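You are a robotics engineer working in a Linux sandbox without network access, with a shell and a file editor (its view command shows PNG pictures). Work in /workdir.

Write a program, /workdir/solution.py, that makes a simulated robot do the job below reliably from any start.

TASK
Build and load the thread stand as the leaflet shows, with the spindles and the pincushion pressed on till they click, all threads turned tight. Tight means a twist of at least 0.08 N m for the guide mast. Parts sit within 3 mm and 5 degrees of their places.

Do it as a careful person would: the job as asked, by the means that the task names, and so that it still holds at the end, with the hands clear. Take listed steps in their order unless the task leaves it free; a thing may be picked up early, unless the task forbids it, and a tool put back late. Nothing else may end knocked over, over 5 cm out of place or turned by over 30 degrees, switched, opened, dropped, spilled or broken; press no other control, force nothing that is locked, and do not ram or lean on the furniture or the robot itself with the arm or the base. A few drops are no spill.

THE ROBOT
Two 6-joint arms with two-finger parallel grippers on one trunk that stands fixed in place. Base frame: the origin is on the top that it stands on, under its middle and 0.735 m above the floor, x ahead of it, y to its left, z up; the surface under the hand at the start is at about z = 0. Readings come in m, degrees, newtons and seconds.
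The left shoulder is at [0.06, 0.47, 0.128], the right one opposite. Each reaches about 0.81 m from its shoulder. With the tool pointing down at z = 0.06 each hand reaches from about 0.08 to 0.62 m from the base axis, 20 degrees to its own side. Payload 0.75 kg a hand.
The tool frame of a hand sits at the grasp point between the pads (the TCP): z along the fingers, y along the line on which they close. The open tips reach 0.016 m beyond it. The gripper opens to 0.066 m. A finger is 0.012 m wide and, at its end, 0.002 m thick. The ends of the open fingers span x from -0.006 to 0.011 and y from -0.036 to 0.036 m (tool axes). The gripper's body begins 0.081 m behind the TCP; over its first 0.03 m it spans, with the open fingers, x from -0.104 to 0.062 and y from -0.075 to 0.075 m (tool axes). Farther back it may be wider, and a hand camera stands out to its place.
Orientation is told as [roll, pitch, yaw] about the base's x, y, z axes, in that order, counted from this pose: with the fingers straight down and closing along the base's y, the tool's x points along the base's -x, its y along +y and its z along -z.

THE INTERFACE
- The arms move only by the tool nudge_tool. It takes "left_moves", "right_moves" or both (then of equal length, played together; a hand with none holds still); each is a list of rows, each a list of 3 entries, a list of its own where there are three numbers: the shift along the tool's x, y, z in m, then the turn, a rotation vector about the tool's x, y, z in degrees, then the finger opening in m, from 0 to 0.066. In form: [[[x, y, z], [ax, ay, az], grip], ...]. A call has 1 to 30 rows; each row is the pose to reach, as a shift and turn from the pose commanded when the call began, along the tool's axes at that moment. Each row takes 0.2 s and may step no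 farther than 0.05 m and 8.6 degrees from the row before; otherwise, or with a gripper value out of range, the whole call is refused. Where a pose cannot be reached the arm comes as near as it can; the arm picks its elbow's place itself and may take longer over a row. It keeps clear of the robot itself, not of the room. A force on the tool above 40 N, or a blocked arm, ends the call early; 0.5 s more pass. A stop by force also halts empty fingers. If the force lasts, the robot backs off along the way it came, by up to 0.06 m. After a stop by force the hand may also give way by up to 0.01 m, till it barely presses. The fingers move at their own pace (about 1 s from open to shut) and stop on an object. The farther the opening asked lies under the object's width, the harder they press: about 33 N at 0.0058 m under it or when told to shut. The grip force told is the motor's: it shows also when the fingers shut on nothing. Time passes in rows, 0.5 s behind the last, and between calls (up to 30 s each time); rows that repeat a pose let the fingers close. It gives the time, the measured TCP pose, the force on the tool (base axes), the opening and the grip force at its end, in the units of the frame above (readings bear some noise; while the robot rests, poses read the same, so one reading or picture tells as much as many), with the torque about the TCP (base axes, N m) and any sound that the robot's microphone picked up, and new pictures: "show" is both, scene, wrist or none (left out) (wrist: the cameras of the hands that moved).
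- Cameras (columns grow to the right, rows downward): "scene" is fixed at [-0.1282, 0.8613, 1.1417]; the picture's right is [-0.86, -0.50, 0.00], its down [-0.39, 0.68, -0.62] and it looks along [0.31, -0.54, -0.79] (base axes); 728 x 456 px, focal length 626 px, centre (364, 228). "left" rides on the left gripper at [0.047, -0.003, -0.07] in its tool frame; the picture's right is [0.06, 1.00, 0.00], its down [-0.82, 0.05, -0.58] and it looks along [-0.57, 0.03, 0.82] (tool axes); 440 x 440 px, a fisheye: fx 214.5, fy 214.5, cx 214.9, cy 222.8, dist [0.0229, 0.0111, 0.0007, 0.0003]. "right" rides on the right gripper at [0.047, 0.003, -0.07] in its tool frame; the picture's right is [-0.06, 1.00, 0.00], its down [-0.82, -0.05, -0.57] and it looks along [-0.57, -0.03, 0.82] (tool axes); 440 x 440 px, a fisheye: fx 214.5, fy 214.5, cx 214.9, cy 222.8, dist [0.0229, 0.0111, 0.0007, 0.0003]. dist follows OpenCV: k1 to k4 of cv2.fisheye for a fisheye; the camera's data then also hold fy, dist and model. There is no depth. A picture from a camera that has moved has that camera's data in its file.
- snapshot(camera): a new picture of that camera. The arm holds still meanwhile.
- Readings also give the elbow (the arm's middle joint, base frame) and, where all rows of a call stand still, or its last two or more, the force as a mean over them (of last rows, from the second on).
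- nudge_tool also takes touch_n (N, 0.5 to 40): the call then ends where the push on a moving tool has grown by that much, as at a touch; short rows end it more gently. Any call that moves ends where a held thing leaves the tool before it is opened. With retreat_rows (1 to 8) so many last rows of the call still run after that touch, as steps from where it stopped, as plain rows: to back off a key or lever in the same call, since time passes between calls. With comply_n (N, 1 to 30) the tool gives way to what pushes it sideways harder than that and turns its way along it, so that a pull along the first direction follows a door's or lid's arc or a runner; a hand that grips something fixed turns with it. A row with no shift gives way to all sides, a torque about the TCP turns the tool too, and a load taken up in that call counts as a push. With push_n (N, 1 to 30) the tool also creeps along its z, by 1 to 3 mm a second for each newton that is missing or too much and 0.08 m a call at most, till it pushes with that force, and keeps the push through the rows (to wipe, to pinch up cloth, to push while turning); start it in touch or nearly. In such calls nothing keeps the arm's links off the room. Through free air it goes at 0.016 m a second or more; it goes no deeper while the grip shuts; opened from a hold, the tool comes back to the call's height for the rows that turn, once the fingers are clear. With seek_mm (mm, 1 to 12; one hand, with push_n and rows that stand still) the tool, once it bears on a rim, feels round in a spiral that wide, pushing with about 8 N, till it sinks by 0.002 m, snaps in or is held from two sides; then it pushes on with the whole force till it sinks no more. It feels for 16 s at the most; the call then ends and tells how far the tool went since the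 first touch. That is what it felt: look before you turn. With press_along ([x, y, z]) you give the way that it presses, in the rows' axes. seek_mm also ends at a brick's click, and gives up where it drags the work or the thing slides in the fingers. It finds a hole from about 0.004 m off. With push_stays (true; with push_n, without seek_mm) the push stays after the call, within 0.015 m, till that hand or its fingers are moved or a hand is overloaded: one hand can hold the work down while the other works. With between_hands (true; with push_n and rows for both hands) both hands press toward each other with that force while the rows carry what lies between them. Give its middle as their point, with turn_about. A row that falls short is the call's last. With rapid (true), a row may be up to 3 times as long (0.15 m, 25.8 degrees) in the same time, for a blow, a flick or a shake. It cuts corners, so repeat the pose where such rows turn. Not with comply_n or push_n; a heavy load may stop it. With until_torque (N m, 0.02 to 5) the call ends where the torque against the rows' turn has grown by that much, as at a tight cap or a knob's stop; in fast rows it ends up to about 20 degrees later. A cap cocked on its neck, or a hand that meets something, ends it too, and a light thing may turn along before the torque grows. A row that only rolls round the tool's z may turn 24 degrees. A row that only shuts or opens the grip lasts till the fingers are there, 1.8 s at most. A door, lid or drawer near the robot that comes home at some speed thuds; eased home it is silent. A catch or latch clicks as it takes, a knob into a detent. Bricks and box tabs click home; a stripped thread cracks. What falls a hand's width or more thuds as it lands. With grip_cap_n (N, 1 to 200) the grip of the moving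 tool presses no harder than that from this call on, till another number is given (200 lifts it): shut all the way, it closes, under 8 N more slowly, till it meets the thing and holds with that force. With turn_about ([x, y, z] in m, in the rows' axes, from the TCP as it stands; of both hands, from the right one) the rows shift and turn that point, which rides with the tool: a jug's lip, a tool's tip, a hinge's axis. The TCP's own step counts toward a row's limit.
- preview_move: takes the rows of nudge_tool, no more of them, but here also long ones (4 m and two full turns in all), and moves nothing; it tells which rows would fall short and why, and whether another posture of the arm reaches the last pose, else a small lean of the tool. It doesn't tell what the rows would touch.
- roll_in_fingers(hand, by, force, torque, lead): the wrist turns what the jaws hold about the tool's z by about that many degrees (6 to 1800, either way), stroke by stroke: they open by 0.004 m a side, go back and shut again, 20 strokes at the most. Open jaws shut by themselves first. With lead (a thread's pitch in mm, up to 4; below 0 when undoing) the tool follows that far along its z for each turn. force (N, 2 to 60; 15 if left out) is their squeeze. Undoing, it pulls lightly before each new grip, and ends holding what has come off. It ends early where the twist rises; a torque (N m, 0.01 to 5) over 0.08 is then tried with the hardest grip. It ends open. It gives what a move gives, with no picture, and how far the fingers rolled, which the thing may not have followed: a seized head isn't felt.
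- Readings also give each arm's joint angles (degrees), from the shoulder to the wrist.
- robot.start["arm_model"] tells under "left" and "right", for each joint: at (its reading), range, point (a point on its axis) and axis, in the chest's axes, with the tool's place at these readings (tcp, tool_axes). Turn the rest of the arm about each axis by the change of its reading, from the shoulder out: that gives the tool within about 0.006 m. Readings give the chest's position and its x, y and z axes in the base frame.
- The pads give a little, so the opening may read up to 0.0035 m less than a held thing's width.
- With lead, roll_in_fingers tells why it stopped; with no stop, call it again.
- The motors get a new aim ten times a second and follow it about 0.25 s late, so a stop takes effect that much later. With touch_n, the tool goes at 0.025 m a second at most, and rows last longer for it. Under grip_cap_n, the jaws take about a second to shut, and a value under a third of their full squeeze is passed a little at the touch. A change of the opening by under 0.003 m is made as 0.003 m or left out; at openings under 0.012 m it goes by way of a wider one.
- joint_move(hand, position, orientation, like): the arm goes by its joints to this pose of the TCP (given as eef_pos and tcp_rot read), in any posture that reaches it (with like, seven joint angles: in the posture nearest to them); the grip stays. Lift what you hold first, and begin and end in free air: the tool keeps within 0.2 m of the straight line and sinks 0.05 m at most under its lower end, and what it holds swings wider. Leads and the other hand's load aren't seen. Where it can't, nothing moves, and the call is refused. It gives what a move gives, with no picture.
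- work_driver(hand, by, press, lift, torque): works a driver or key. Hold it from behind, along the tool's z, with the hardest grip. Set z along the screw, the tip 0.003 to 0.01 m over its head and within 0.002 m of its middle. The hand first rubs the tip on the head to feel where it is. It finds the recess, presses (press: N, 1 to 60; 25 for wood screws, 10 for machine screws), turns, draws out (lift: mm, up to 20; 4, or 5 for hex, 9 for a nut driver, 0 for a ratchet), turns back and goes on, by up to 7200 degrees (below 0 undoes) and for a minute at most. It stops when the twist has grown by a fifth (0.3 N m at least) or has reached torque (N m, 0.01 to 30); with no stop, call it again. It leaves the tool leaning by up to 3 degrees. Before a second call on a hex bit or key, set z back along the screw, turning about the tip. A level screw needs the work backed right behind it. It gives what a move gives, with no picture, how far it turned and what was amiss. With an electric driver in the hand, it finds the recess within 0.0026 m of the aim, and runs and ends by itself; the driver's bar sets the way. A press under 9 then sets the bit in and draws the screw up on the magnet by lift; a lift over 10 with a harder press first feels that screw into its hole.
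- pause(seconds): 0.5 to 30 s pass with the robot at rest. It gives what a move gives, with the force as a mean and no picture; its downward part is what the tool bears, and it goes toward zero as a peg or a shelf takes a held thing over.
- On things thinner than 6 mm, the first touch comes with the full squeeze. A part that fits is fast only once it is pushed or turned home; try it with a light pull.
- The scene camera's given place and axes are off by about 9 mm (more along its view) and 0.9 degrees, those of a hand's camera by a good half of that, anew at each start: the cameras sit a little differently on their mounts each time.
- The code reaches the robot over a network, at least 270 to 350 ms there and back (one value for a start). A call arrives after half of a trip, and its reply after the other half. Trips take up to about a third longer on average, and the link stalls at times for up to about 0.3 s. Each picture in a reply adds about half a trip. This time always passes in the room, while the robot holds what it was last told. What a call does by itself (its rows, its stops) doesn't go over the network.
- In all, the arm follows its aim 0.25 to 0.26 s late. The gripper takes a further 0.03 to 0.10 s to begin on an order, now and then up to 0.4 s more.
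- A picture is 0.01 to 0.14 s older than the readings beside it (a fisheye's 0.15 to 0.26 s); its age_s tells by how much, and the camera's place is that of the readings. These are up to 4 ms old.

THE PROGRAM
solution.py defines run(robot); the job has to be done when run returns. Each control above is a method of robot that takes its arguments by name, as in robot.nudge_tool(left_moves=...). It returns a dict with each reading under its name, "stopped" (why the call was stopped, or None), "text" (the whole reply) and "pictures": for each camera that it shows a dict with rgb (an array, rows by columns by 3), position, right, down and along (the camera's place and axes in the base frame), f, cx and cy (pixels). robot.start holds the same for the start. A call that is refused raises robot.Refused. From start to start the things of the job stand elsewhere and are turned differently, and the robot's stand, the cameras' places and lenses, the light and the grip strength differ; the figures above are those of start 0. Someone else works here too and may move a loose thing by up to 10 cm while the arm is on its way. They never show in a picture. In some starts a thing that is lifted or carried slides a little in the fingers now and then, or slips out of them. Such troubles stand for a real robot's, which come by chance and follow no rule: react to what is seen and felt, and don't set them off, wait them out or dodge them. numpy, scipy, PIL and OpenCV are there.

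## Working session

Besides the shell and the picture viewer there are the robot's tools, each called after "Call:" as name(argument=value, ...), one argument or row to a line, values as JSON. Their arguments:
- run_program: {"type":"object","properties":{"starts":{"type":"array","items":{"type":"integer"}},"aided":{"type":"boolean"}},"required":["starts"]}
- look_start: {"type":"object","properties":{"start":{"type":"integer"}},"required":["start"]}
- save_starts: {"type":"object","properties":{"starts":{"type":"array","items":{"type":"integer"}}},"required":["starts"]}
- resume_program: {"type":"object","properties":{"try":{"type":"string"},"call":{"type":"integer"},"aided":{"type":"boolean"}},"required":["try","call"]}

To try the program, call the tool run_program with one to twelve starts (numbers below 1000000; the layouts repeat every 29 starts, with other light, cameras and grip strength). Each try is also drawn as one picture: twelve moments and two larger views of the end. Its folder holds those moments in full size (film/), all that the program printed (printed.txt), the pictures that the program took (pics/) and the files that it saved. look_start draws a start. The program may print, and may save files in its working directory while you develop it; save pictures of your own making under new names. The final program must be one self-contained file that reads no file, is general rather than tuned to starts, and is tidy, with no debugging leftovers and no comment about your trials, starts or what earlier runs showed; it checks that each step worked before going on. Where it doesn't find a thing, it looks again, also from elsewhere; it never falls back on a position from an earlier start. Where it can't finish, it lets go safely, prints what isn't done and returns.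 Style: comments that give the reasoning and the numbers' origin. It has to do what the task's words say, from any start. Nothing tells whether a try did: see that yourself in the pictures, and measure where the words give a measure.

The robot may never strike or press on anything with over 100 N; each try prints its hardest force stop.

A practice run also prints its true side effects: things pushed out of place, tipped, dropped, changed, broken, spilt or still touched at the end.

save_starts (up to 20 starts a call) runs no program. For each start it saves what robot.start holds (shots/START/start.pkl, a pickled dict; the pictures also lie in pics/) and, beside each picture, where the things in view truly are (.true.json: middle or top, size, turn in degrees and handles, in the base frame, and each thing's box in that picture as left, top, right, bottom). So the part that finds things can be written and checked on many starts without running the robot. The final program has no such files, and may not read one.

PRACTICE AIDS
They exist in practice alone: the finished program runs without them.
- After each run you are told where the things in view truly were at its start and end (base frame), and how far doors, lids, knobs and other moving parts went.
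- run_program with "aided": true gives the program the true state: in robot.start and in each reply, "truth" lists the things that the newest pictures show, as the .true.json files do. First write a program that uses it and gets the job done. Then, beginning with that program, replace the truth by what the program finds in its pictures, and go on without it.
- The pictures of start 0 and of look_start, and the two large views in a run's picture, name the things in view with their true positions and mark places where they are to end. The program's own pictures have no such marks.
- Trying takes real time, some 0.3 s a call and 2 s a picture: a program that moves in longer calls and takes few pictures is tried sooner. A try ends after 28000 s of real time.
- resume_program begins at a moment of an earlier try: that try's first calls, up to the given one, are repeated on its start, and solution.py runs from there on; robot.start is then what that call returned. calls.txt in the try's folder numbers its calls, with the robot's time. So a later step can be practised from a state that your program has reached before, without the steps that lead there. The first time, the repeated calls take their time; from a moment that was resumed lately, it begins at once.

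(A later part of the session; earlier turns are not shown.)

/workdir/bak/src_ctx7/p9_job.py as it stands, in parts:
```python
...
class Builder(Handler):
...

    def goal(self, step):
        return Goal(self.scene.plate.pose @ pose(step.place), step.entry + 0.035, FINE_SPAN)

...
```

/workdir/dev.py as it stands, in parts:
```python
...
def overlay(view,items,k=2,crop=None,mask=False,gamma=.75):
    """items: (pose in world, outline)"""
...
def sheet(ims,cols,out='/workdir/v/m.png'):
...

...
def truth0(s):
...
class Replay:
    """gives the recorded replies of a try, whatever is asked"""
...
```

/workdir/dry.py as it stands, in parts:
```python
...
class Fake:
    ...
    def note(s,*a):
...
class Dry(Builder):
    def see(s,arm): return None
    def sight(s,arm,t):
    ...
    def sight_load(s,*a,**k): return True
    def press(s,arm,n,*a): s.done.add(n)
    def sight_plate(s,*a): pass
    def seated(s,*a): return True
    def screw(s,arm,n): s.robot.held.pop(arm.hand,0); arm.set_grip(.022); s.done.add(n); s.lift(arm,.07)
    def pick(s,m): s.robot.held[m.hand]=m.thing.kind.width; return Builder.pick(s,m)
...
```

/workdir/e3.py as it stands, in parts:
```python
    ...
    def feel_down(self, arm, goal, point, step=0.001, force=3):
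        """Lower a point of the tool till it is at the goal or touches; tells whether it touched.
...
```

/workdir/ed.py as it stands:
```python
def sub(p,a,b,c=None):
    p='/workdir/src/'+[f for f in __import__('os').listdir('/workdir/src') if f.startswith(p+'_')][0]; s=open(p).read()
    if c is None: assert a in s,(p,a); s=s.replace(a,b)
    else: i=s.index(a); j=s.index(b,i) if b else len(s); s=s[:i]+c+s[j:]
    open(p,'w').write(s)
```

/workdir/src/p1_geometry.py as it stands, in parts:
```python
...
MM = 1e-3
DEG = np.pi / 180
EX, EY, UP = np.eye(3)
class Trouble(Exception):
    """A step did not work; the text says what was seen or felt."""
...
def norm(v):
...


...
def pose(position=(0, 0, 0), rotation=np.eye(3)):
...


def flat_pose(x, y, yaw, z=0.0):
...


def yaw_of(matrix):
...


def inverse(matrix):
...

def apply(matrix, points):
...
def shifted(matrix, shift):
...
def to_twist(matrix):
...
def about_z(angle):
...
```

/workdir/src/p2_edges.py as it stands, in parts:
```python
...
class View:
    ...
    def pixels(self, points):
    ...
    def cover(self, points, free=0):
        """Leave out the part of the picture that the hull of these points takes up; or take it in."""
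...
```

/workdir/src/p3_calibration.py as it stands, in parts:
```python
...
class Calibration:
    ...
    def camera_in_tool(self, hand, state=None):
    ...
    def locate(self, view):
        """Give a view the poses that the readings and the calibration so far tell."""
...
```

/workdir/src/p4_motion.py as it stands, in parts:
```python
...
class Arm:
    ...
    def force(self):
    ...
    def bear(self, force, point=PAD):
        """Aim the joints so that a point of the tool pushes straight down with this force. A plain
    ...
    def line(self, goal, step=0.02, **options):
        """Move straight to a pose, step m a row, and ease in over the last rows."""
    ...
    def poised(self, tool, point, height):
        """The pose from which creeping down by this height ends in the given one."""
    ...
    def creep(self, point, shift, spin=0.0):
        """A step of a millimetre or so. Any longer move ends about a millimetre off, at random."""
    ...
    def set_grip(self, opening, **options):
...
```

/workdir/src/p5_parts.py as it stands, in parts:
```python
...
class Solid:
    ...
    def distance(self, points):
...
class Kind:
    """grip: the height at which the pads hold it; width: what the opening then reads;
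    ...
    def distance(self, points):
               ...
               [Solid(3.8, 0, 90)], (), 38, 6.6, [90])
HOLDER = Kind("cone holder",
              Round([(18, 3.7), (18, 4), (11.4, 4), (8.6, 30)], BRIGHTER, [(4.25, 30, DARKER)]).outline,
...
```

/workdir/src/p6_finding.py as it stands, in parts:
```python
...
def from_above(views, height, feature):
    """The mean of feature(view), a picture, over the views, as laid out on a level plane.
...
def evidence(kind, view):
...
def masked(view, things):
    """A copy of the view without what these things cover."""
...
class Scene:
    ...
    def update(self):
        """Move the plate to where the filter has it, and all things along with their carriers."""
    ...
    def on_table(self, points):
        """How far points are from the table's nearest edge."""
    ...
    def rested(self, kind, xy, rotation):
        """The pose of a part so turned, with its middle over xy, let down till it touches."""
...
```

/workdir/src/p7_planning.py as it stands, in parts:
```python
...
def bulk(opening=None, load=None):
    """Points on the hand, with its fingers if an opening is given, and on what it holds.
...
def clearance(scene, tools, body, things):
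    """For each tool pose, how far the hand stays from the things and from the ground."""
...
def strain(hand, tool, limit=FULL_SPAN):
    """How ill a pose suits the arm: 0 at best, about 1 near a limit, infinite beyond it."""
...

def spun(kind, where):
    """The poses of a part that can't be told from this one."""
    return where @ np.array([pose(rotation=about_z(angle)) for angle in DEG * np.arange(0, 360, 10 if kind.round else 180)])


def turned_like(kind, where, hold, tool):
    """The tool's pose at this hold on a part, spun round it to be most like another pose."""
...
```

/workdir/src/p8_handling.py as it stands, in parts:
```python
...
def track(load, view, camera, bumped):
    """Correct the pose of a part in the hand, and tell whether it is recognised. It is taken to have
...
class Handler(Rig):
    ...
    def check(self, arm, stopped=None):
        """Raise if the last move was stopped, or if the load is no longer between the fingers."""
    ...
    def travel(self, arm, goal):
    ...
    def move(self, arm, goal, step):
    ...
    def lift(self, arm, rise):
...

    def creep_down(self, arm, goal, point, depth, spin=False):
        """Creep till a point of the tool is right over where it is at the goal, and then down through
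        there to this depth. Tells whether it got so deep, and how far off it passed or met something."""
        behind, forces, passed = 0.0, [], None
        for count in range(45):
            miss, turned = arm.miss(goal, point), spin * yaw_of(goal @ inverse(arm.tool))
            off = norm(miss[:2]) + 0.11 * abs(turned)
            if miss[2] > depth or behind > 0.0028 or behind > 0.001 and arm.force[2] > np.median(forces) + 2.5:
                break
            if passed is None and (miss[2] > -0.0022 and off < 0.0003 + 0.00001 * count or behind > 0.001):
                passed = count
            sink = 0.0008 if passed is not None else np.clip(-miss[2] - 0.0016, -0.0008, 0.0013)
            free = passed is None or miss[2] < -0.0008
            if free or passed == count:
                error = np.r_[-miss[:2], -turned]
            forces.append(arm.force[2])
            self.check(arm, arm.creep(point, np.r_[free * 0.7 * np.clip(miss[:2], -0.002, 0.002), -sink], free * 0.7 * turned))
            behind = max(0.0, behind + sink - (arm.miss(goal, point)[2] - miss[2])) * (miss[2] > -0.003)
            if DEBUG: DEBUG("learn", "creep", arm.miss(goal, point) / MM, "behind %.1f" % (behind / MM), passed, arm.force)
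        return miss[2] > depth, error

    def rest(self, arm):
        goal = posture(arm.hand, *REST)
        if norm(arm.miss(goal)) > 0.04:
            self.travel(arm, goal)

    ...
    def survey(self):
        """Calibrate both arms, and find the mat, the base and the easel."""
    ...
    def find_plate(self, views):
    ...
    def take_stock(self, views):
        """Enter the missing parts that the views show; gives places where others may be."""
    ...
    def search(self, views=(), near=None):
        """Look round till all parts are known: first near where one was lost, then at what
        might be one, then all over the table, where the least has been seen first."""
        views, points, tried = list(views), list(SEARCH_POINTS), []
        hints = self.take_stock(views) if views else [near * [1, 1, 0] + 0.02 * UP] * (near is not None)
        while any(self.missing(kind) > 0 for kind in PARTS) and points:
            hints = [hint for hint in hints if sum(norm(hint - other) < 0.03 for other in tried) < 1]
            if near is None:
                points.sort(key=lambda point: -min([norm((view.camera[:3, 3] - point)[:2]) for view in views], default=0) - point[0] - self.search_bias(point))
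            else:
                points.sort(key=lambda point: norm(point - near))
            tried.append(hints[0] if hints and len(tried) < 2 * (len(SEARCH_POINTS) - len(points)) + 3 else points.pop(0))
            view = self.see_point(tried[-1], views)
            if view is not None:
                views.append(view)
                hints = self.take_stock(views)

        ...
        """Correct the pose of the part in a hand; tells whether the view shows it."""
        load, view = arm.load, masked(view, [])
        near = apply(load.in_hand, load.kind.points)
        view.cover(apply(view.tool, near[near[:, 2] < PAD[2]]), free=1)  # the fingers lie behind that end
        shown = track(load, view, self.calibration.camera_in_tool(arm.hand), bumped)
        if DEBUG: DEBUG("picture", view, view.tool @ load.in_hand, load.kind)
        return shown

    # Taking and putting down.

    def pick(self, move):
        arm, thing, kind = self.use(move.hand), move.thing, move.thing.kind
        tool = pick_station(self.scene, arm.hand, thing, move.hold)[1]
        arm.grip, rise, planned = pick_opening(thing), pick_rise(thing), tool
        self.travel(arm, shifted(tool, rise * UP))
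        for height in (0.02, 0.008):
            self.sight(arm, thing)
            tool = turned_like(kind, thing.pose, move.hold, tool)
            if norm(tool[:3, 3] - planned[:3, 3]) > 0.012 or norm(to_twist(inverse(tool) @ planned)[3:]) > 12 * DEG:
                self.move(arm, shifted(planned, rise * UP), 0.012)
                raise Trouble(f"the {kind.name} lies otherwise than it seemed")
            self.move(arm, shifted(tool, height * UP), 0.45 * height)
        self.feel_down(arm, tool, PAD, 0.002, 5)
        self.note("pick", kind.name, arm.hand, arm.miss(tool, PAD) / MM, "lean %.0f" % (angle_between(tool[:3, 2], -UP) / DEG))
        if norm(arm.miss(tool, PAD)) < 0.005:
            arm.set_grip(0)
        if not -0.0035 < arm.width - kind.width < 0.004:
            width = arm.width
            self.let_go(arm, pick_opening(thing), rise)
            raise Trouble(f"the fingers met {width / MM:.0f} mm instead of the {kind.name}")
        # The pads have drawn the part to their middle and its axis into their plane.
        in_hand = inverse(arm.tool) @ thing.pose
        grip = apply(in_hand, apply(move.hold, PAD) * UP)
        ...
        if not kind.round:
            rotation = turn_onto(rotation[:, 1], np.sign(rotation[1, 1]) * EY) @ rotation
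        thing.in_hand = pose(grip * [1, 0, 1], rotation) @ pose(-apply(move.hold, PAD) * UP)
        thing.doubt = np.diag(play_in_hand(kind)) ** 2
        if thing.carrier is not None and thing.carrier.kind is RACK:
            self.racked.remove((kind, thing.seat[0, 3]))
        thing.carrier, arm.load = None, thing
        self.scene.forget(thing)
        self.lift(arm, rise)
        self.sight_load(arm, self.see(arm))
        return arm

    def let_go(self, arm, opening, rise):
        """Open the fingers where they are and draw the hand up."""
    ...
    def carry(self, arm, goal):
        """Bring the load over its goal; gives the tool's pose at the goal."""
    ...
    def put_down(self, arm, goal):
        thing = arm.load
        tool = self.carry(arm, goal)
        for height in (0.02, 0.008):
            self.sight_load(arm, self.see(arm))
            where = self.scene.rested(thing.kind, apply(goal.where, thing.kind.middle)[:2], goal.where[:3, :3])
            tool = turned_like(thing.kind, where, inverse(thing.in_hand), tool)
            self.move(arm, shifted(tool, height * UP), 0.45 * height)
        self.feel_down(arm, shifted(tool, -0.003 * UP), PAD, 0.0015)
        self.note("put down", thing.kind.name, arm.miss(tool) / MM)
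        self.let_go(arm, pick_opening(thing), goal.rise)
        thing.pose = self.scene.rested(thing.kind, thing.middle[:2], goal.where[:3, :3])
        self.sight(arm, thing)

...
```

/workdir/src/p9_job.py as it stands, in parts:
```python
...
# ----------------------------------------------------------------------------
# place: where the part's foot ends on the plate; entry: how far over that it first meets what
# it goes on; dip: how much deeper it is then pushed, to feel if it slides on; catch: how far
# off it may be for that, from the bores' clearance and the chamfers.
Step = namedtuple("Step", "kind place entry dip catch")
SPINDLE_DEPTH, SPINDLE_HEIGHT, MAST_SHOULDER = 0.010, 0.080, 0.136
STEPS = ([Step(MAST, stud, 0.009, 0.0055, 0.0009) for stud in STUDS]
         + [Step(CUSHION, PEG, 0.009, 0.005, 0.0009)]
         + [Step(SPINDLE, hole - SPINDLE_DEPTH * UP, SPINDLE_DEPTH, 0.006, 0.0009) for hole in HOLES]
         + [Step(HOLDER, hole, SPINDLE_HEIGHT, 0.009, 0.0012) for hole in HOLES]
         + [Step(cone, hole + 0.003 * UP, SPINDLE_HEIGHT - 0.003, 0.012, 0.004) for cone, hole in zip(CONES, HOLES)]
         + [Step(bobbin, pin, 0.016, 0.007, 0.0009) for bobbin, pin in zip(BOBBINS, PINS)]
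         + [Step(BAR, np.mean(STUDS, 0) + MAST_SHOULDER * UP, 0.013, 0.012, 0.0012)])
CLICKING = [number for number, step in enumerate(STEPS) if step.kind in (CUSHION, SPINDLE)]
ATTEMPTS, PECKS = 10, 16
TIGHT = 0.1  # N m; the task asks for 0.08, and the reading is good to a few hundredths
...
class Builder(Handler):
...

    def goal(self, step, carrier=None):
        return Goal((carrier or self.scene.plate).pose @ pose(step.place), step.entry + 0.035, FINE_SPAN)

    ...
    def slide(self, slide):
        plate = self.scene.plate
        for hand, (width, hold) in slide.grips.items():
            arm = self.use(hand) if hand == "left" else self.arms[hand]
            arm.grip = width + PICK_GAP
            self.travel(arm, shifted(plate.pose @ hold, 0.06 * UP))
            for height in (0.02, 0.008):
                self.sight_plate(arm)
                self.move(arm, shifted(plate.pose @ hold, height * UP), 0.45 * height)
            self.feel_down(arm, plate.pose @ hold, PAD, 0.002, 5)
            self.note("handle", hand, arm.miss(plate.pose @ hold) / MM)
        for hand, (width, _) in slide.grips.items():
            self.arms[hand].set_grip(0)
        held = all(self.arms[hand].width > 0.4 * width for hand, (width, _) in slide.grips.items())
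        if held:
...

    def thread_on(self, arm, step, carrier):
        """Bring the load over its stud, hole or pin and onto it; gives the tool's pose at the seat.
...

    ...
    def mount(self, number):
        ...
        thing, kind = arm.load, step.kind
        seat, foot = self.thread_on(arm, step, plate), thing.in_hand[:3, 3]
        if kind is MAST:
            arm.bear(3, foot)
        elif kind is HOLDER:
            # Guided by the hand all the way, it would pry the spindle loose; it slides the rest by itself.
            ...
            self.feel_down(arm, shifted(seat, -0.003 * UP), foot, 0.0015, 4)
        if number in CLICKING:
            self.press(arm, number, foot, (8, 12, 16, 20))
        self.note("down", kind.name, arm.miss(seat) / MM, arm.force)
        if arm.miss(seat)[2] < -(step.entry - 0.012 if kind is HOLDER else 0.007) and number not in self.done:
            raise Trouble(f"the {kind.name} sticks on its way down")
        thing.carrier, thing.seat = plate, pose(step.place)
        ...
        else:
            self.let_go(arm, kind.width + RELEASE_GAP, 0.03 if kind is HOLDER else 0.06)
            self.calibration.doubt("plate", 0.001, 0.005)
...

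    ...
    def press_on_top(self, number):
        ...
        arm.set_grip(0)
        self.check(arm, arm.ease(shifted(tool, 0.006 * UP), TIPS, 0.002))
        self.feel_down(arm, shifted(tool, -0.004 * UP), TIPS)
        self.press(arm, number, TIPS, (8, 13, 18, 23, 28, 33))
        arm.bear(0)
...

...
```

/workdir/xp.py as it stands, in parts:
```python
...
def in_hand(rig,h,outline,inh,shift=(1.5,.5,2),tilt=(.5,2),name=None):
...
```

```bash
cd /workdir; cat > e6.py <<'E'
from ed import sub
sub('p8','    def creep_down(','    def rest(','''    def creep_down(self, arm, goal, point, depth, within=0.001, spin=False):
        """Creep till a point of the tool is right over where it is at the goal, and then down through
        there to this depth, or till it meets something. Gives the depth that it got to."""
        behind, forces, centred = 0.0, [], False  # behind: by how much it has failed to sink as told
        for count in range(50):
            miss, turned = arm.miss(goal, point), spin * yaw_of(goal @ inverse(arm.tool))
            off = norm(miss[:2]) + 0.11 * abs(turned)
            centred = centred or behind > 0.001 or miss[2] > -0.0022 and off < within * (1 + count / 20)
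            # The vertical force reads steadily to about 1 N as long as the hand keeps sinking.
            if centred and miss[2] > depth or behind > 0.0028 or behind > 0.001 and arm.force[2] > np.median(forces) + 2.5:
                break
            sink = 0.0008 if centred else np.clip(-miss[2] - 0.0016, -0.0008, 0.0013)
            gain = 0.7 * (not centred or miss[2] < -0.0008)
            forces.append(arm.force[2])
            self.check(arm, arm.creep(point, np.r_[gain * np.clip(miss[:2], -0.002, 0.002), -sink], gain * turned))
            behind = max(0.0, behind + sink - (arm.miss(goal, point)[2] - miss[2])) * (miss[2] > -0.004)
            if DEBUG: DEBUG("learn", "creep", arm.miss(goal, point) / MM, "behind %.1f" % (behind / MM), centred, arm.force)
        return arm.miss(goal, point)[2]

    def settle(self, arm, goal, point=PAD, depth=-0.0005, within=0.001):
        """Come down to a pose, the last 5 mm by creeping."""
        self.move(arm, arm.poised(goal, point, 0.005), 0.005)
        return self.creep_down(arm, goal, point, depth, within)

''')
sub('p8','''        hints = self.take_stock(views) if views else [near * [1, 1, 0] + 0.02 * UP] * (near is not None)
''','''        hints = self.take_stock(views) if views else [] if near is None else [np.r_[near[:2], 0.02]]
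''')
sub('p8','''    # Taking and putting down.
''','''    def inspect(self, arm):
        """Measure how a rod sits in the hand. It is a mirror, so its foot shows only against the white table."""
        for tool in itertools.islice(backdrops(self.scene, arm), 3):
            self.travel(arm, tool)
            if self.sight_load(arm, self.see(arm), bumped=True):
                return
        raise Trouble(f"the {arm.load.kind.name} can't be made out in the {arm.hand} hand")

    def shifted_in_hand(self, arm, view):
        """Whether the top of a rod, which is near the camera and always shows well, has moved in the picture."""
        trial, view = copy.copy(arm.load), masked(view, [])
        points = apply(trial.in_hand, trial.kind.points)
        view.cover(apply(view.tool, points[points[:, 2] > 0]))
        view.cover(apply(view.tool, points[points[:, 2] < -0.01]), free=1)
        if not track(trial, view, self.calibration.camera_in_tool(arm.hand), True):
            return True
        tops = [view.pixels(apply(view.tool @ load.in_hand, 2 * load.kind.middle)) for load in (trial, arm.load)]
        self.note("top moved %.1f px" % norm(tops[0] - tops[1]))
        return norm(tops[0] - tops[1]) > 1.5

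    # Taking and putting down.
''')
sub('p8','''        for height in (0.02, 0.008):
            self.sight(arm, thing)
''','''        self.note("pick"''','''        for last in (False, True):
            self.sight(arm, thing)
            tool = turned_like(kind, thing.pose, move.hold, tool)
            if norm(tool[:3, 3] - planned[:3, 3]) > 0.012 or norm(to_twist(inverse(tool) @ planned)[3:]) > 12 * DEG:
                self.move(arm, shifted(planned, rise * UP), 0.012)
                raise Trouble(f"the {kind.name} lies otherwise than it seemed")
            self.settle(arm, tool) if last else self.move(arm, shifted(tool, 0.02 * UP), 0.009)
''')
sub('p8','''        self.lift(arm, rise)
        self.sight_load(arm, self.see(arm))
        return arm
''','''        self.lift(arm, rise)
        if kind not in RODS:
            self.sight_load(arm, self.see(arm))
        return arm
''')
sub('p8','''        for height in (0.02, 0.008):
            self.sight_load(arm, self.see(arm))
''','''        self.note("put down"''','''        for last in (False, True):
            self.sight_load(arm, self.see(arm))
            where = self.scene.rested(thing.kind, apply(goal.where, thing.kind.middle)[:2], goal.where[:3, :3])
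            tool = turned_like(thing.kind, where, inverse(thing.in_hand), tool)
            self.settle(arm, tool, PAD, 0.006, 0.003) if last else self.move(arm, shifted(tool, 0.02 * UP), 0.009)
''')
sub('p5','''HOLDER = Kind(''','''RODS = (MAST, SPINDLE)
HOLDER = Kind(''')
sub('p7','''def spun(kind''','''def backdrops(scene, arm):
    """Poses, the best first, at which the camera sees the foot of what the hand holds against bare table."""
    foot, body = arm.load.in_hand[:3, 3], bulk(arm.width, arm.load)
    eye = scene.calibration.camera_in_tool(arm.hand)[:3, 3]
    spots = np.mgrid[0.1:0.72:0.04, -0.5:0.62:0.04, 0:1].reshape(3, -1).T
    bare = ((abs(apply(inverse(scene.mat), spots)[:, :2]) - MAT_HALF).max(1) > 0.025) & (scene.on_table(spots) > 0.05)
    spots = spots[bare & (np.min([thing.distance(spots) for thing in scene.things], 0) > 0.03)]
    options = []
    for spot, yaw in itertools.product(spots, DEG * np.arange(-90, 91, 30)):
        rotation = about_z(yaw) @ arm.tool[:3, :3]
        ray = rotation @ (foot - eye)
        tool = pose(spot + ray * (LOOSE_TOP + 0.01) / min(ray[2], -0.01) - rotation @ foot, rotation)
        options.append((0.5 * strain(arm.hand, tool) + 5 * norm(tool[:3, 3] - arm.tool[:3, 3]) + 0.3 * abs(yaw), spot, tool))
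    for cost, spot, tool in sorted(options, key=lambda option: option[0]):
        ray = np.linspace(spot, apply(tool, foot), 12)
        if (np.isfinite(cost) and min(thing.distance(ray).min() for thing in scene.things) > 0.02
                and clearance(scene, [tool], body, scene.things)[0] > 0.025):
            yield tool


def spun(kind''')
sub('p9','# place: where','CLICKING =','''# place: where the part's foot ends on the plate; entry: how far over that it first meets what
# it goes on; dip: from how much deeper it is surely on that; catch: how far off it may be
# to slide on, from the bores' clearance and the chamfers.
Step = namedtuple("Step", "kind place entry dip catch")
SPINDLE_DEPTH, SPINDLE_HEIGHT, MAST_SHOULDER = 0.010, 0.080, 0.136
STEPS = ([Step(MAST, stud, 0.009, 0.0022, 0.0009) for stud in STUDS]
         + [Step(CUSHION, PEG, 0.009, 0.003, 0.0009)]
         + [Step(SPINDLE, hole - SPINDLE_DEPTH * UP, SPINDLE_DEPTH, 0.0035, 0.0009) for hole in HOLES]
         + [Step(HOLDER, hole, SPINDLE_HEIGHT, 0.0045, 0.0012) for hole in HOLES]
         + [Step(cone, hole + 0.003 * UP, SPINDLE_HEIGHT - 0.003, 0.005, 0.004) for cone, hole in zip(CONES, HOLES)]
         + [Step(bobbin, pin, 0.016, 0.0045, 0.0009) for bobbin, pin in zip(BOBBINS, PINS)]
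         + [Step(BAR, np.mean(STUDS, 0) + MAST_SHOULDER * UP, 0.013, 0.009, 0.0012)])
''')
sub('p9','''            for height in (0.02, 0.008):
                self.sight_plate(arm)
''','''            self.note("handle"''','''            self.sight_plate(arm)
            self.move(arm, shifted(plate.pose @ hold, 0.02 * UP), 0.009)
            self.sight_plate(arm)
            self.settle(arm, plate.pose @ hold)
''')
sub('p9','    def thread_on(','    def screw(','''    def thread_on(self, arm, step):
        """Bring the load over its stud, hole or pin and onto it. The gears' play, which no reading
        shows, is as large as the bores' clearance. So the part is set down gently, and each time
        that it meets a rim, again a little farther out along a spiral."""
        load, kind, tool, unseen = arm.load, step.kind, None, 0

        def aimed(peck, height):
            radius, angle = 0.55 * step.catch * np.sqrt(peck), 137.5 * DEG * peck
            aim = flat_pose(radius * np.cos(angle), radius * np.sin(angle), 3 * radius * np.sin(1.7 * angle), step.entry + height)
            return turned_like(kind, self.goal(step).where @ aim, inverse(load.in_hand), tool)

        for peck in range(PECKS):
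            if tool is None:
                if kind in RODS:
                    self.inspect(arm)
                tool = self.carry(arm, self.goal(step))
                view = self.sight_plate(arm)
                if kind not in RODS:
                    self.sight_load(arm, view)
            self.move(arm, aimed(peck, 0.016), 0.005)
            view = self.sight_plate(arm)
            if kind in RODS and self.shifted_in_hand(arm, view):
                tool = None
                continue
            unseen = 0 if kind in RODS or self.sight_load(arm, view, bumped=peck > 0) else unseen + 1
            if unseen > 2:
                raise Trouble(f"the {kind.name} can't be made out in the {arm.hand} hand")
            foot = load.in_hand[:3, 3]
            self.move(arm, arm.poised(aimed(peck, 0), foot, 0.005), 0.004)
            self.sight_plate(arm)
            sunk = self.creep_down(arm, aimed(peck, 0), foot, step.dip + 0.003, step.catch / 3, not kind.round)
            self.note("peck", kind.name, peck, (inverse(self.goal(step).where) @ arm.tool @ load.in_hand)[:2, 3] / MM, "sunk %.1f" % (sunk / MM), arm.force)
            if sunk > step.dip:
                return
            self.lift(arm, 0.022)
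            if kind in RODS and peck % 5 == 4:
                tool = None
        raise Trouble(f"the {kind.name} doesn't go on")

''')
sub('p9','''        seat, foot = self.thread_on(arm, step, plate)''','''        if number in CLICKING:
            self.press(arm, number, foot''','''        self.thread_on(arm, step)
        foot = thing.in_hand[:3, 3]
        seat = shifted(arm.tool, (self.goal(step).where[2, 3] - apply(arm.tool, foot)[2]) * UP)
        if arm.miss(seat)[2] < -0.02:
            arm.line(shifted(seat, 0.007 * UP), 0.004, touch_n=14)
        if kind is MAST:
            arm.bear(3, foot)
        elif arm.miss(seat)[2] > -0.02:
            self.creep_down(arm, seat, foot, 0.003, np.inf)
''')
sub('p9','''        if arm.miss(seat)[2] < -(step.entry - 0.012 if kind is HOLDER else 0.007) and number not in self.done:
''','''        if arm.miss(seat)[2] < -0.008 and kind is not HOLDER and number not in self.done:
''')
sub('p9','''        if kind is MAST:
            arm.load = None
''','''        if kind is MAST and thing.in_hand[2, 2] < -np.cos(8 * DEG):
            arm.load = None
''')
sub('p9','''kind.width + RELEASE_GAP, 0.03 if kind is HOLDER else 0.06)''','''kind.width + RELEASE_GAP, 0.07)''')
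sub('p9','''        self.check(arm, arm.ease(shifted(tool, 0.006 * UP), TIPS, 0.002))
        self.feel_down(arm, shifted(tool, -0.004 * UP), TIPS)
''','''        self.settle(arm, shifted(tool, 0.002 * UP), TIPS, 0.008, 0.0005)
''')
sub('p9','''            self.feel_down(arm, tool, PAD, 0.002, 5)
            arm.set_grip(0)
''','''            self.settle(arm, tool)
            arm.set_grip(0)
''')
sub('p9','''    def goal(self, step, carrier=None):
        return Goal((carrier or self.scene.plate).pose @''','''    def goal(self, step):
        return Goal(self.scene.plate.pose @''')
sub('p9','PECKS = 10, 16','PECKS = 10, 20')
E
python3 e6.py; grep -n "feel_down\|\.ease(" src/*.py; cat src/p1_geometry.py | sed -n 1,30p; cat dry.py | head -70
```

```text
import contextlib
import copy
import itertools
import re
from collections import namedtuple

import cv2
import numpy as np
from scipy.ndimage import gaussian_filter, gaussian_filter1d, maximum_filter1d
from scipy.spatial.transform import Rotation

cv2.setNumThreads(1)

# ----------------------------------------------------------------------------
# Rigid motions. A pose is a 4 x 4 matrix; lengths are in m, angles in radians.
# ----------------------------------------------------------------------------
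MM = 1e-3
DEG = np.pi / 180
EX, EY, UP = np.eye(3)


class Trouble(Exception):
    """A step did not work; the text says what was seen or felt."""


def unit(v):
    return np.asarray(v, float) / (np.linalg.norm(v, axis=-1, keepdims=True) + 1e-12)


def norm(v):
from dev import *
import dev
dev.PLAY=np.zeros(6); dev.STIFFNESS=STIFFNESS*100; Arm.command=lambda s,j,sl:forward(s.hand,j)
F=pickle.load(open('/workdir/found.pkl','rb'))
class Fake:
    def __init__(s,n):
        s.start=pickle.load(open(f'/workdir/shots/{n}/start.pkl','rb')); s.T={h:posture(h,*REST) for h in SIDE}; s.w={h:.066 for h in SIDE}; s.rows=0; s.calls=0; s.log=[]; s.held={}
        s.start.update(s.reply())
    def reply(s):
        r={'stopped':None}
        for h,T in s.T.items(): r.update({h+'_eef_pos':T[:3,3],h+'_tcp_rot':Rotation.from_matrix(T[:3,:3]@TOOL_DOWN).as_euler('xyz',True),h+'_width':s.w[h],h+'_ft_force':[0,0,0]})
        return r
    def nudge_tool(s,**k):
        s.calls+=1
        for h in SIDE:
            R=k.get(h+'_moves')
            if R:
                P=[np.eye(4)]+[from_twist(np.r_[r[0],np.array(r[1])*DEG]) for r in R]; s.rows+=len(R)
                for a,b in zip(P,P[1:]):
                    t=to_twist(inverse(a)@b); assert norm(t[:3])<.05 and norm(t[3:])<8.6*DEG,t
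                s.T[h]=s.T[h]@P[-1]; s.w[h]=max(R[-1][2],s.held.get(h,.005))
        return dict(s.reply(),heard=None)
    def roll_in_fingers(s,**k): s.w[k['hand']]=.066; return dict(s.reply(),stopped='twist')
    def note(s,*a):
        s.log.append(a)
        if os.environ.get('V') and a[0] in os.environ['V'].split(','): print('   ',*a)
class Dry(Builder):
    def see(s,arm): return None
    def sight(s,arm,t):
        if 90*DEG<t.tilt<120*DEG: t.pose=s.scene.rested(t.kind,t.middle[:2],about_z(np.arctan2(*t.pose[1::-1,2]))@about_y(t.kind.rests[0]))
    def sight_load(s,*a,**k): return True
    def press(s,arm,n,*a): s.done.add(n)
    def sight_plate(s,*a): pass
    def seated(s,*a): return True
    def screw(s,arm,n): s.robot.held.pop(arm.hand,0); arm.set_grip(.022); s.done.add(n); s.lift(arm,.07)
    def pick(s,m): s.robot.held[m.hand]=m.thing.kind.width; return Builder.pick(s,m)
    def let_go(s,arm,*a): s.robot.held.pop(arm.hand,0); return Builder.let_go(s,arm,*a)
    def recover(s,*a): raise RuntimeError('trouble')
def setup(n):
    b=Dry(Fake(n)); T=truth0(n); sc=b.scene; cal=b.calibration; by=lambda k:[t for t in T if t['name']==k]
    m=np.array([t['centre'] for t in by('guide mast')]); my=.05 if m[:,1].max()>.39 else 0 if m[:,1].max()>.34 else -.05
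    cal.doubt('mat',.01,.01,(.38,my,-np.pi/2)); p=by('thread stand base')[0]; cal.doubt('plate',.01,.01,(*p['centre'][:2],p['yaw']*DEG))
    sc.things+=[Thing(EASEL,sc.mat@pose((0,MAT_HALF[1]+.029,-MAT_TOP),turn(-30*DEG*EX))@pose((.02,0,0))),sc.plate]; sc.update()
    def add(k,t):
        H=list(sc.lying(k,t['centre'][:2],t.get('yaw',0)*DEG)); sc.things.append(Thing(k,min(H,key=lambda h:abs(angle_between(h[0][:3,2],UP)/DEG-t['tilt']))[0]))
    for t in by('cone holder'): add(HOLDER,t)
    rng=np.random.default_rng(n)
    for K,name in((CONES,'quilting thread cone'),(BOBBINS,'large metal bobbin')):
        for i,t in zip(rng.permutation(3),by(name)): add(K[i],t)
    add(BAR,by('thread guide bar')[0])
    if n in F: sc.things.append(Thing(CUSHION,dict(F[n])['pincushion']))
    else: add(CUSHION,dict(centre=(.159,.078),tilt=180) if n==18 else dict(centre=(.265,-.2),tilt=0))
    R=Thing(RACK,flat_pose(*m.mean(0)[:2],np.pi/2,MAT_TOP)); sc.things.append(R)
    for k,x in RACK_SLOTS: t=Thing(k,None); t.carrier,t.seat=R,pose((x,0,RACK_FLOOR)); sc.things.append(t)
    sc.update(); return b
if __name__=='__main__':
  for n in map(int,sys.argv[1:]):
    t0=time.time(); b=setup(n)
    try: b.build(); res='ok'
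    except RuntimeError: res='FAIL at %d'%len(b.done)
    L=b.robot.log
    print(n,res,'%.0fs'%(time.time()-t0),'calls',b.robot.calls,'rows',b.robot.rows,'|',*[' %s %.0f %s %.1f;'%(a[1].round(),a[2],[x[:4] for x in a[3]],a[4]) for a in L if a[0]=='slide to'],'aside',' '.join(''.join(w[:2] for w in a[1].split())+a[2][0]+a[5] for a in L if a[0]=='aside'),'| cost',' '.join(a[2][0]+a[3] for a in L if a[0]=='fetch' and a[2]),flush=True)
```

```bash
cd /workdir; grep -h "learn" runs/026_start8/trace.txt | tail -32 | cut -c1-100 | awk '{printf "%s | ", $0; if (NR%3==0) print ""}'; cat > t70.py <<'E'
from dev import *
import dev
b=Builder(Replay('026_start8'))
V=[]
ori=b.orient
def o(views): V.extend(views); ori(views)
b.orient=o
try: b.survey()
except Trouble as t: print(t)
print(b.calibration.state[34:]*[1e3,1e3,57,1e3,1e3,57]); print([ (t['centre'],t['yaw']) for t in truth0(8) if 'base' in t['name']])
im=from_above(V,MAT_TOP+PLATE_TOP,plate_tint)[0]
rgb=np.dstack([from_above(V,MAT_TOP+PLATE_TOP,lambda v:v.rgb[...,i])[0] for i in range(3)])
w=from_above(V, MAT_TOP + PLATE_TOP + 0.005, lambda view: evidence(CUSHION, view))[0]
sheet([cv2.resize(x,None,fx=1.5,fy=1.5) for x in (np.uint8(rgb),cv2.cvtColor(np.uint8(np.clip(im*800+50,0,255)),cv2.COLOR_GRAY2RGB),cv2.cvtColor(np.uint8(np.clip(w*255,0,255)),cv2.COLOR_GRAY2RGB))],2)
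E
python3 t70.py
```

```text
  # learn ['mat'] [68.] [77] 1.5 |   # learn ['mat'] [79.] [89] 1.6 |   # learn ['mat'] [34.] [36] 0.5 | 
  # learn ['mat'] [53.] [59] 2.7 |   # learn ['mat'] [38.] [46] 2.0 |   # learn ['mat'] [76.] [92] 1.5 | 
  # learn ('mat', 'plate') [45. 78.] [ 54 205] 2.3 |   # learn ['mat'] [46.] [54] 1.3 |   # learn ('mat', 'plate') [50. 82.] [ 70 168] 3.2 | 
  # learn ('mat', 'plate') [65. 28.] [ 99 146] 3.1 |   # learn ['mat'] [63.] [99] 2.7 |   # learn ('mat', 'plate') [19. 46.] [ 34 181] 3.3 | 
  # learn ['mat'] [22.] [32] 3.3 |   # learn ('mat', 'plate') [33. 23.] [48 93] 5.0 |   # learn ['mat'] [26.] [49] 2.0 | 
  # learn ('mat', 'plate') [24.  0.] [36  0] 1.3 |   # learn ['mat'] [24.] [36] 0.9 |   # learn ('mat', 'plate') [16. 19.] [ 49 160] 1.3 | 
  # learn ['mat'] [16.] [49] 1.5 |   # learn ('mat', 'plate') [50. 38.] [ 64 222] 3.1 |   # learn ['mat'] [50.] [63] 0.7 | 
  # learn ('mat', 'plate') [49. 27.] [ 59 212] 1.8 |   # learn ['mat'] [48.] [58] 0.5 |   # learn ('mat', 'plate') [71. 35.] [ 81 185] 1.9 | 
  # learn ['mat'] [73.] [81] 0.6 |   # learn ('mat', 'plate') [29. 39.] [ 31 215] 2.4 |   # learn ['mat'] [28.] [30] 0.8 | 
  # learn ('mat', 'plate') [52. 20.] [ 59 180] 1.4 |   # learn ['mat'] [53.] [59] 0.4 |   # learn ('mat', 'plate') [38.  0.] [46  0] 0.9 | 
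  # learn ('mat', 'plate') [53. 42.] [ 66 214] 1.8 |   # learn ['mat'] [52.] [64] 0.9 | the base isn't found
[387.82 -45.29 -89.58 372.94 -41.98 -92.02]
[([0.38, -0.05, 0.024], -90.0)]
```

View /workdir/v/m.png

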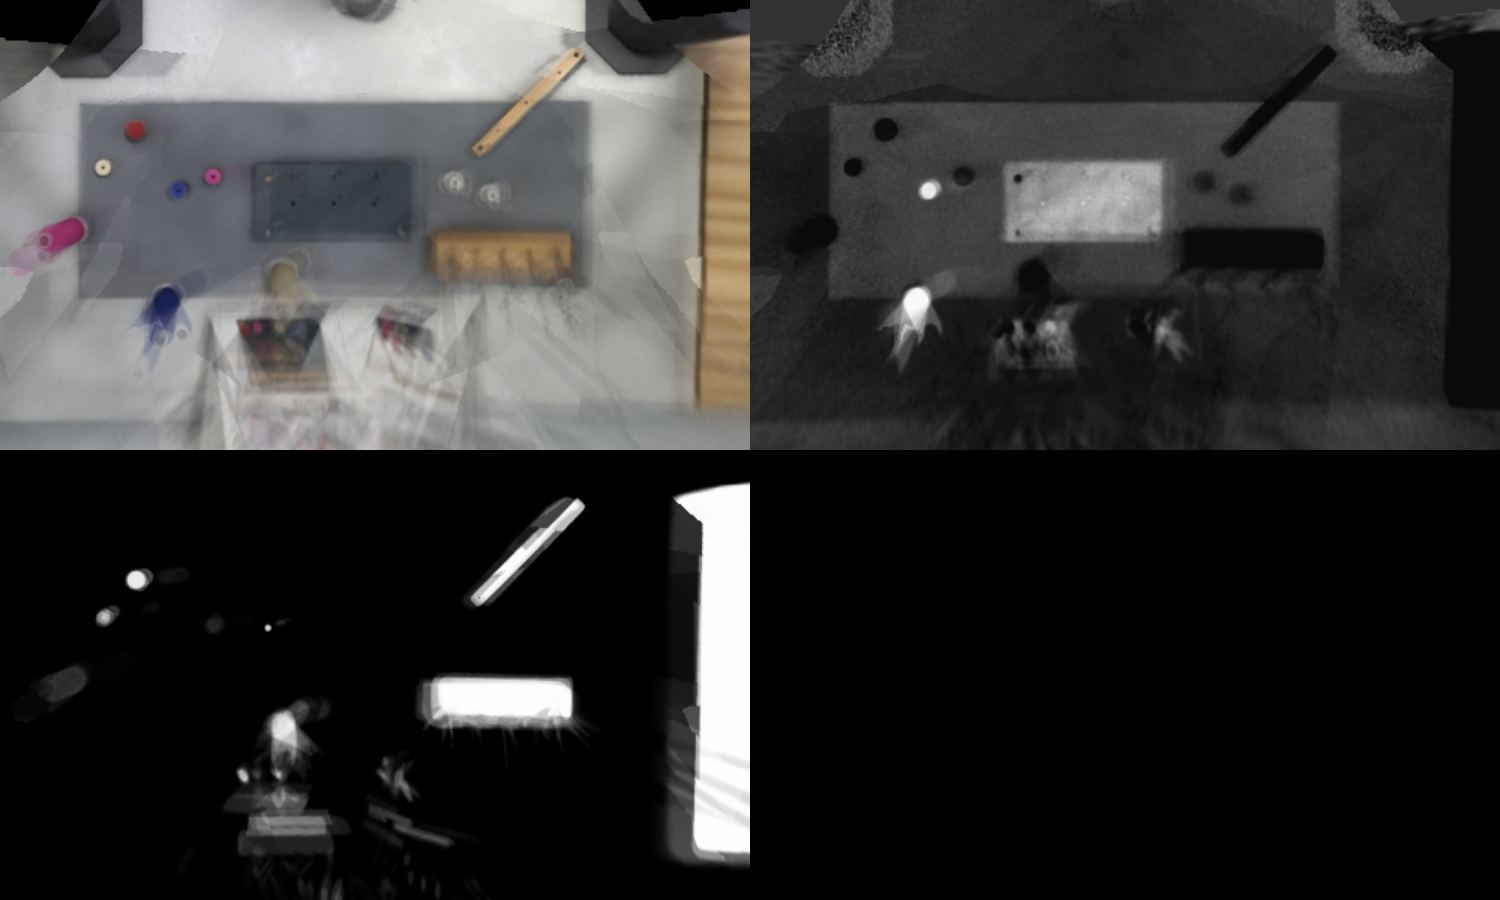

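```bash
cd /workdir; sed -n '/^def edge_profiles/,$p' src/p2_edges.py; cat > t70.py <<'E'
from dev import *
import dev
b=Builder(Replay('026_start8'))
V=[]
def o(views):
    V.extend(views); b.scene.find_plate(views); b.scene.update(); raise Trouble('x')
b.find_plate=o
try: b.survey()
except Trouble as t: print(t)
print(b.calibration.state[34:]*[1e3,1e3,57,1e3,1e3,57])
ims=[]
for v in V[:3]+V[7:8]:
    b.calibration.locate(v); ims.append(overlay(v,[(b.scene.plate.pose,plate_outline),(b.scene.mat,mat_outline)],k=2)[:600])
sheet(ims,2)
E
python3 t70.py
```

```text
def edge_profiles(view, in_camera, outline, reach):
    """For the outline's visible points: how strongly the picture shows such an edge at each
    offset up to reach px, and how that offset changes with a twist of the shape."""
    edges = outline(inverse(in_camera)[:3, 3])
    edges = edges[view.shows(view.project(apply(in_camera, edges[:, :3])))]
    if not len(edges):
        return np.zeros((0, int(2 * reach / PROFILE_STEP) + 1)), np.zeros((0, 6))
    points, tiny = edges[:, :3], 1e-5
    pixel = view.project(apply(in_camera, points))
    slope = np.stack([view.project(apply(in_camera, points + tiny * e)) - pixel
                      for e in np.eye(3)], -1) / tiny
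    along = unit(np.einsum("nij,nj->ni", slope, edges[:, 3:6]))
    normal = along[:, ::-1] * [1, -1]
    normal *= np.sign(np.einsum("ni,nij,nj->n", normal, slope, edges[:, 6:9]))[:, None]
    by_shift = np.einsum("ni,nij->nj", normal, slope)
    margin = 4
    offsets = np.arange(-reach - margin, reach + margin + 0.01, PROFILE_STEP)
    grid = pixel[:, None] + offsets[:, None] * normal[:, None]
    samples = view.colours(np.vstack([grid + k * along[:, None] for k in (-1.2, 0, 1.2)]))
    samples = samples.reshape(3, len(points), -1, 3).mean(0) / view.white
    # Dividing by the local level makes an edge in shadow count as much as one in the light.
    change = (gaussian_filter1d(samples, 1.4, axis=1, order=1) / PROFILE_STEP
              / (gaussian_filter1d(samples.mean(2, keepdims=True), 8, axis=1) + 12))
    strength = np.einsum("nsc,nc->ns", change, edges[:, 9:12])
    strength = np.where(edges[:, 12:13] > 0, np.sqrt((change**2).mean(2)), strength) * view.shows(grid)
    cut = int(margin / PROFILE_STEP)
    return strength[:, cut:-cut], np.hstack([by_shift, np.cross(points, by_shift)])


def nearest_edges(strength, reach):
    """The offset and strength of each profile's best peak, nearer ones preferred."""
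    offsets = np.arange(-reach, reach + 0.01, PROFILE_STEP)
    peak = (strength[:, 1:-1] > strength[:, :-2]) & (strength[:, 1:-1] >= strength[:, 2:])
    merit = peak * np.maximum(strength[:, 1:-1], 0) * np.exp(-(offsets[1:-1] / reach) ** 2)
    rows, best = np.arange(len(strength)), merit.argmax(1) + 1
    a, b, c = (strength[rows, best + k] for k in (-1, 0, 1))
    found = merit.max(1) > 0
    fine = np.where(found, (a - c) / np.minimum(2 * (a - 2 * b + c), -1e-9), 0)
    return offsets[best] + PROFILE_STEP * fine, b * found


Fit = namedtuple("Fit", "z weight found seen")


def fit_outlines(pairs, place, size, search=True):
    """Find the unknowns z (a priori standard normal) for which the outlines lie on the edges.

    pairs are (view, outline); place(z) gives each shape's pose in its view's camera frame.
    Gives z, its inverse covariance, and for each pair how many points were found and seen.
    """
    def linearise(z):
        poses, tiny = place(z), 1e-3
        back = [inverse(p) for p in poses]
        steps = np.array([[b @ p for b, p in zip(back, place(z + tiny * e))] for e in np.eye(size)])
        twists = np.concatenate([steps[..., :3, 3], steps[..., [2, 0, 1], [1, 2, 0]]], -1)
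        return twists.transpose(1, 2, 0) / tiny

    def measure(z, reach):
        parts = [edge_profiles(view, p, outline, reach) for (view, outline), p in zip(pairs, place(z))]
        owner = np.concatenate([np.full(len(s), i) for i, (s, _) in enumerate(parts)]).astype(int)
        return (np.vstack([s for s, _ in parts]),
                np.vstack([j @ t for (_, j), t in zip(parts, twists)]), owner)

    z = np.zeros(size)
    twists = linearise(z)
    for spread in (1.0, 0.3) if search else ():
        _, jacobian, _ = measure(z, 1)
        if len(jacobian) < 6:
            break
        doubt = spread * np.percentile(np.linalg.norm(jacobian, axis=1), 80)
        if doubt < 1.2:
            break
        reach = int(np.clip(2.5 * doubt, 4, 45))
        strength, jacobian, _ = measure(z, reach)
        z = z + search_edges(strength, jacobian, reach, z, spread)
        twists = linearise(z) if spread == 1.0 else twists
    for reach in (4, 3, 2):
        strength, jacobian, owner = measure(z, reach)
        offset, height = nearest_edges(strength, reach)
        trust, step = np.clip(height / EDGE_FLOOR - 1, 0, 2) / 2, np.zeros(size)
        for scale in (0.6 * reach, 0.4 * reach, 0.8):
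            # Neighbouring points err alike, so each counts as if it were 0.7 px uncertain.
            weight = trust / (1 + ((offset - jacobian @ step) / scale) ** 2) ** 2 / 0.7**2
            normal = jacobian.T @ (jacobian * weight[:, None]) + np.eye(size)
            step = np.linalg.solve(normal, jacobian.T @ (weight * offset) - z)
        z = z + step
    good = (trust > 0) & (abs(offset - jacobian @ step) < 1.0)
    return Fit(z, normal, np.bincount(owner, good, len(pairs)), np.bincount(owner, None, len(pairs)))


def rough_merits(view, poses, edges):
    """From 0 to 1 for each of many poses in the camera's frame: how well these edge points lie,
    to within a few pixels, on edges that run their way."""
    rgb = np.float32(view.rgb / view.white)
    level = cv2.GaussianBlur(rgb.mean(2), (0, 0), 4) + 12
    down, right = (gaussian_filter(rgb, (0.8, 0.8, 0), order=order) for order in ((1, 0, 0), (0, 1, 0)))
    # Doubling a slope's angle makes rising and falling edges alike.
    slopes = gaussian_filter(((right + 1j * down) ** 2).mean(2) / level**2, 1.2)
    pixel, ahead = (view.project(points @ poses[:, :3, :3].transpose(0, 2, 1) + poses[:, None, :3, 3])
                    for points in (edges[:, :3], edges[:, :3] + 1e-4 * edges[:, 3:6]))
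    column, row = np.moveaxis(np.clip(pixel.round().astype(int), 0, len(slopes) - 1), -1, 0)
    across = -(slopes[row, column] / np.exp(2j * np.angle((ahead - pixel) @ [1, 1j]))).real
    return np.where(view.shows(pixel), np.tanh(np.sqrt(np.maximum(across, 0)) / (2 * EDGE_FLOOR)), 0.4).mean(1)


def search_edges(strength, jacobian, reach, z, spread):
    """The step of z that puts the most points on an edge, by ever narrower random trials."""
    rng = np.random.default_rng(0)
    _, gain, ways = np.linalg.svd(jacobian, full_matrices=False)
    ways = ways[: max(1, int((gain > 0.5 * np.sqrt(len(jacobian))).sum()))]
    moves, rows = jacobian @ ways.T, np.arange(len(jacobian))
    merit = np.tanh(np.maximum(strength, 0) / (3 * EDGE_FLOOR))
    mean, factor = np.zeros(len(ways)), spread * np.eye(len(ways))
    for _ in range(7):
        blur = max(1.0, 0.3 * np.median(np.linalg.norm(moves @ factor, axis=1)) / PROFILE_STEP)
        soft = gaussian_filter1d(maximum_filter1d(merit, int(blur) | 1, axis=1), 0.6 * blur, axis=1)
        soft[:, [0, -1]] = 0
        trials = mean + rng.standard_normal((800, len(ways))) @ factor.T
        index = np.clip(((trials @ moves.T + reach) / PROFILE_STEP + 0.5).astype(int), 0, soft.shape[1] - 1)
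        score = 60 * soft[rows, index].mean(1) - 0.5 * ((trials @ ways + z) ** 2).sum(1)
        best = trials[np.argsort(-score)[:30]]
        mean = best.mean(0)
        factor = np.linalg.cholesky(1.4 * np.atleast_2d(np.cov(best.T)) + 1e-8 * np.eye(len(ways)))
    return mean @ ways


x
[386.99 -45.27 -89.54 382.5  -45.   -87.55]
```

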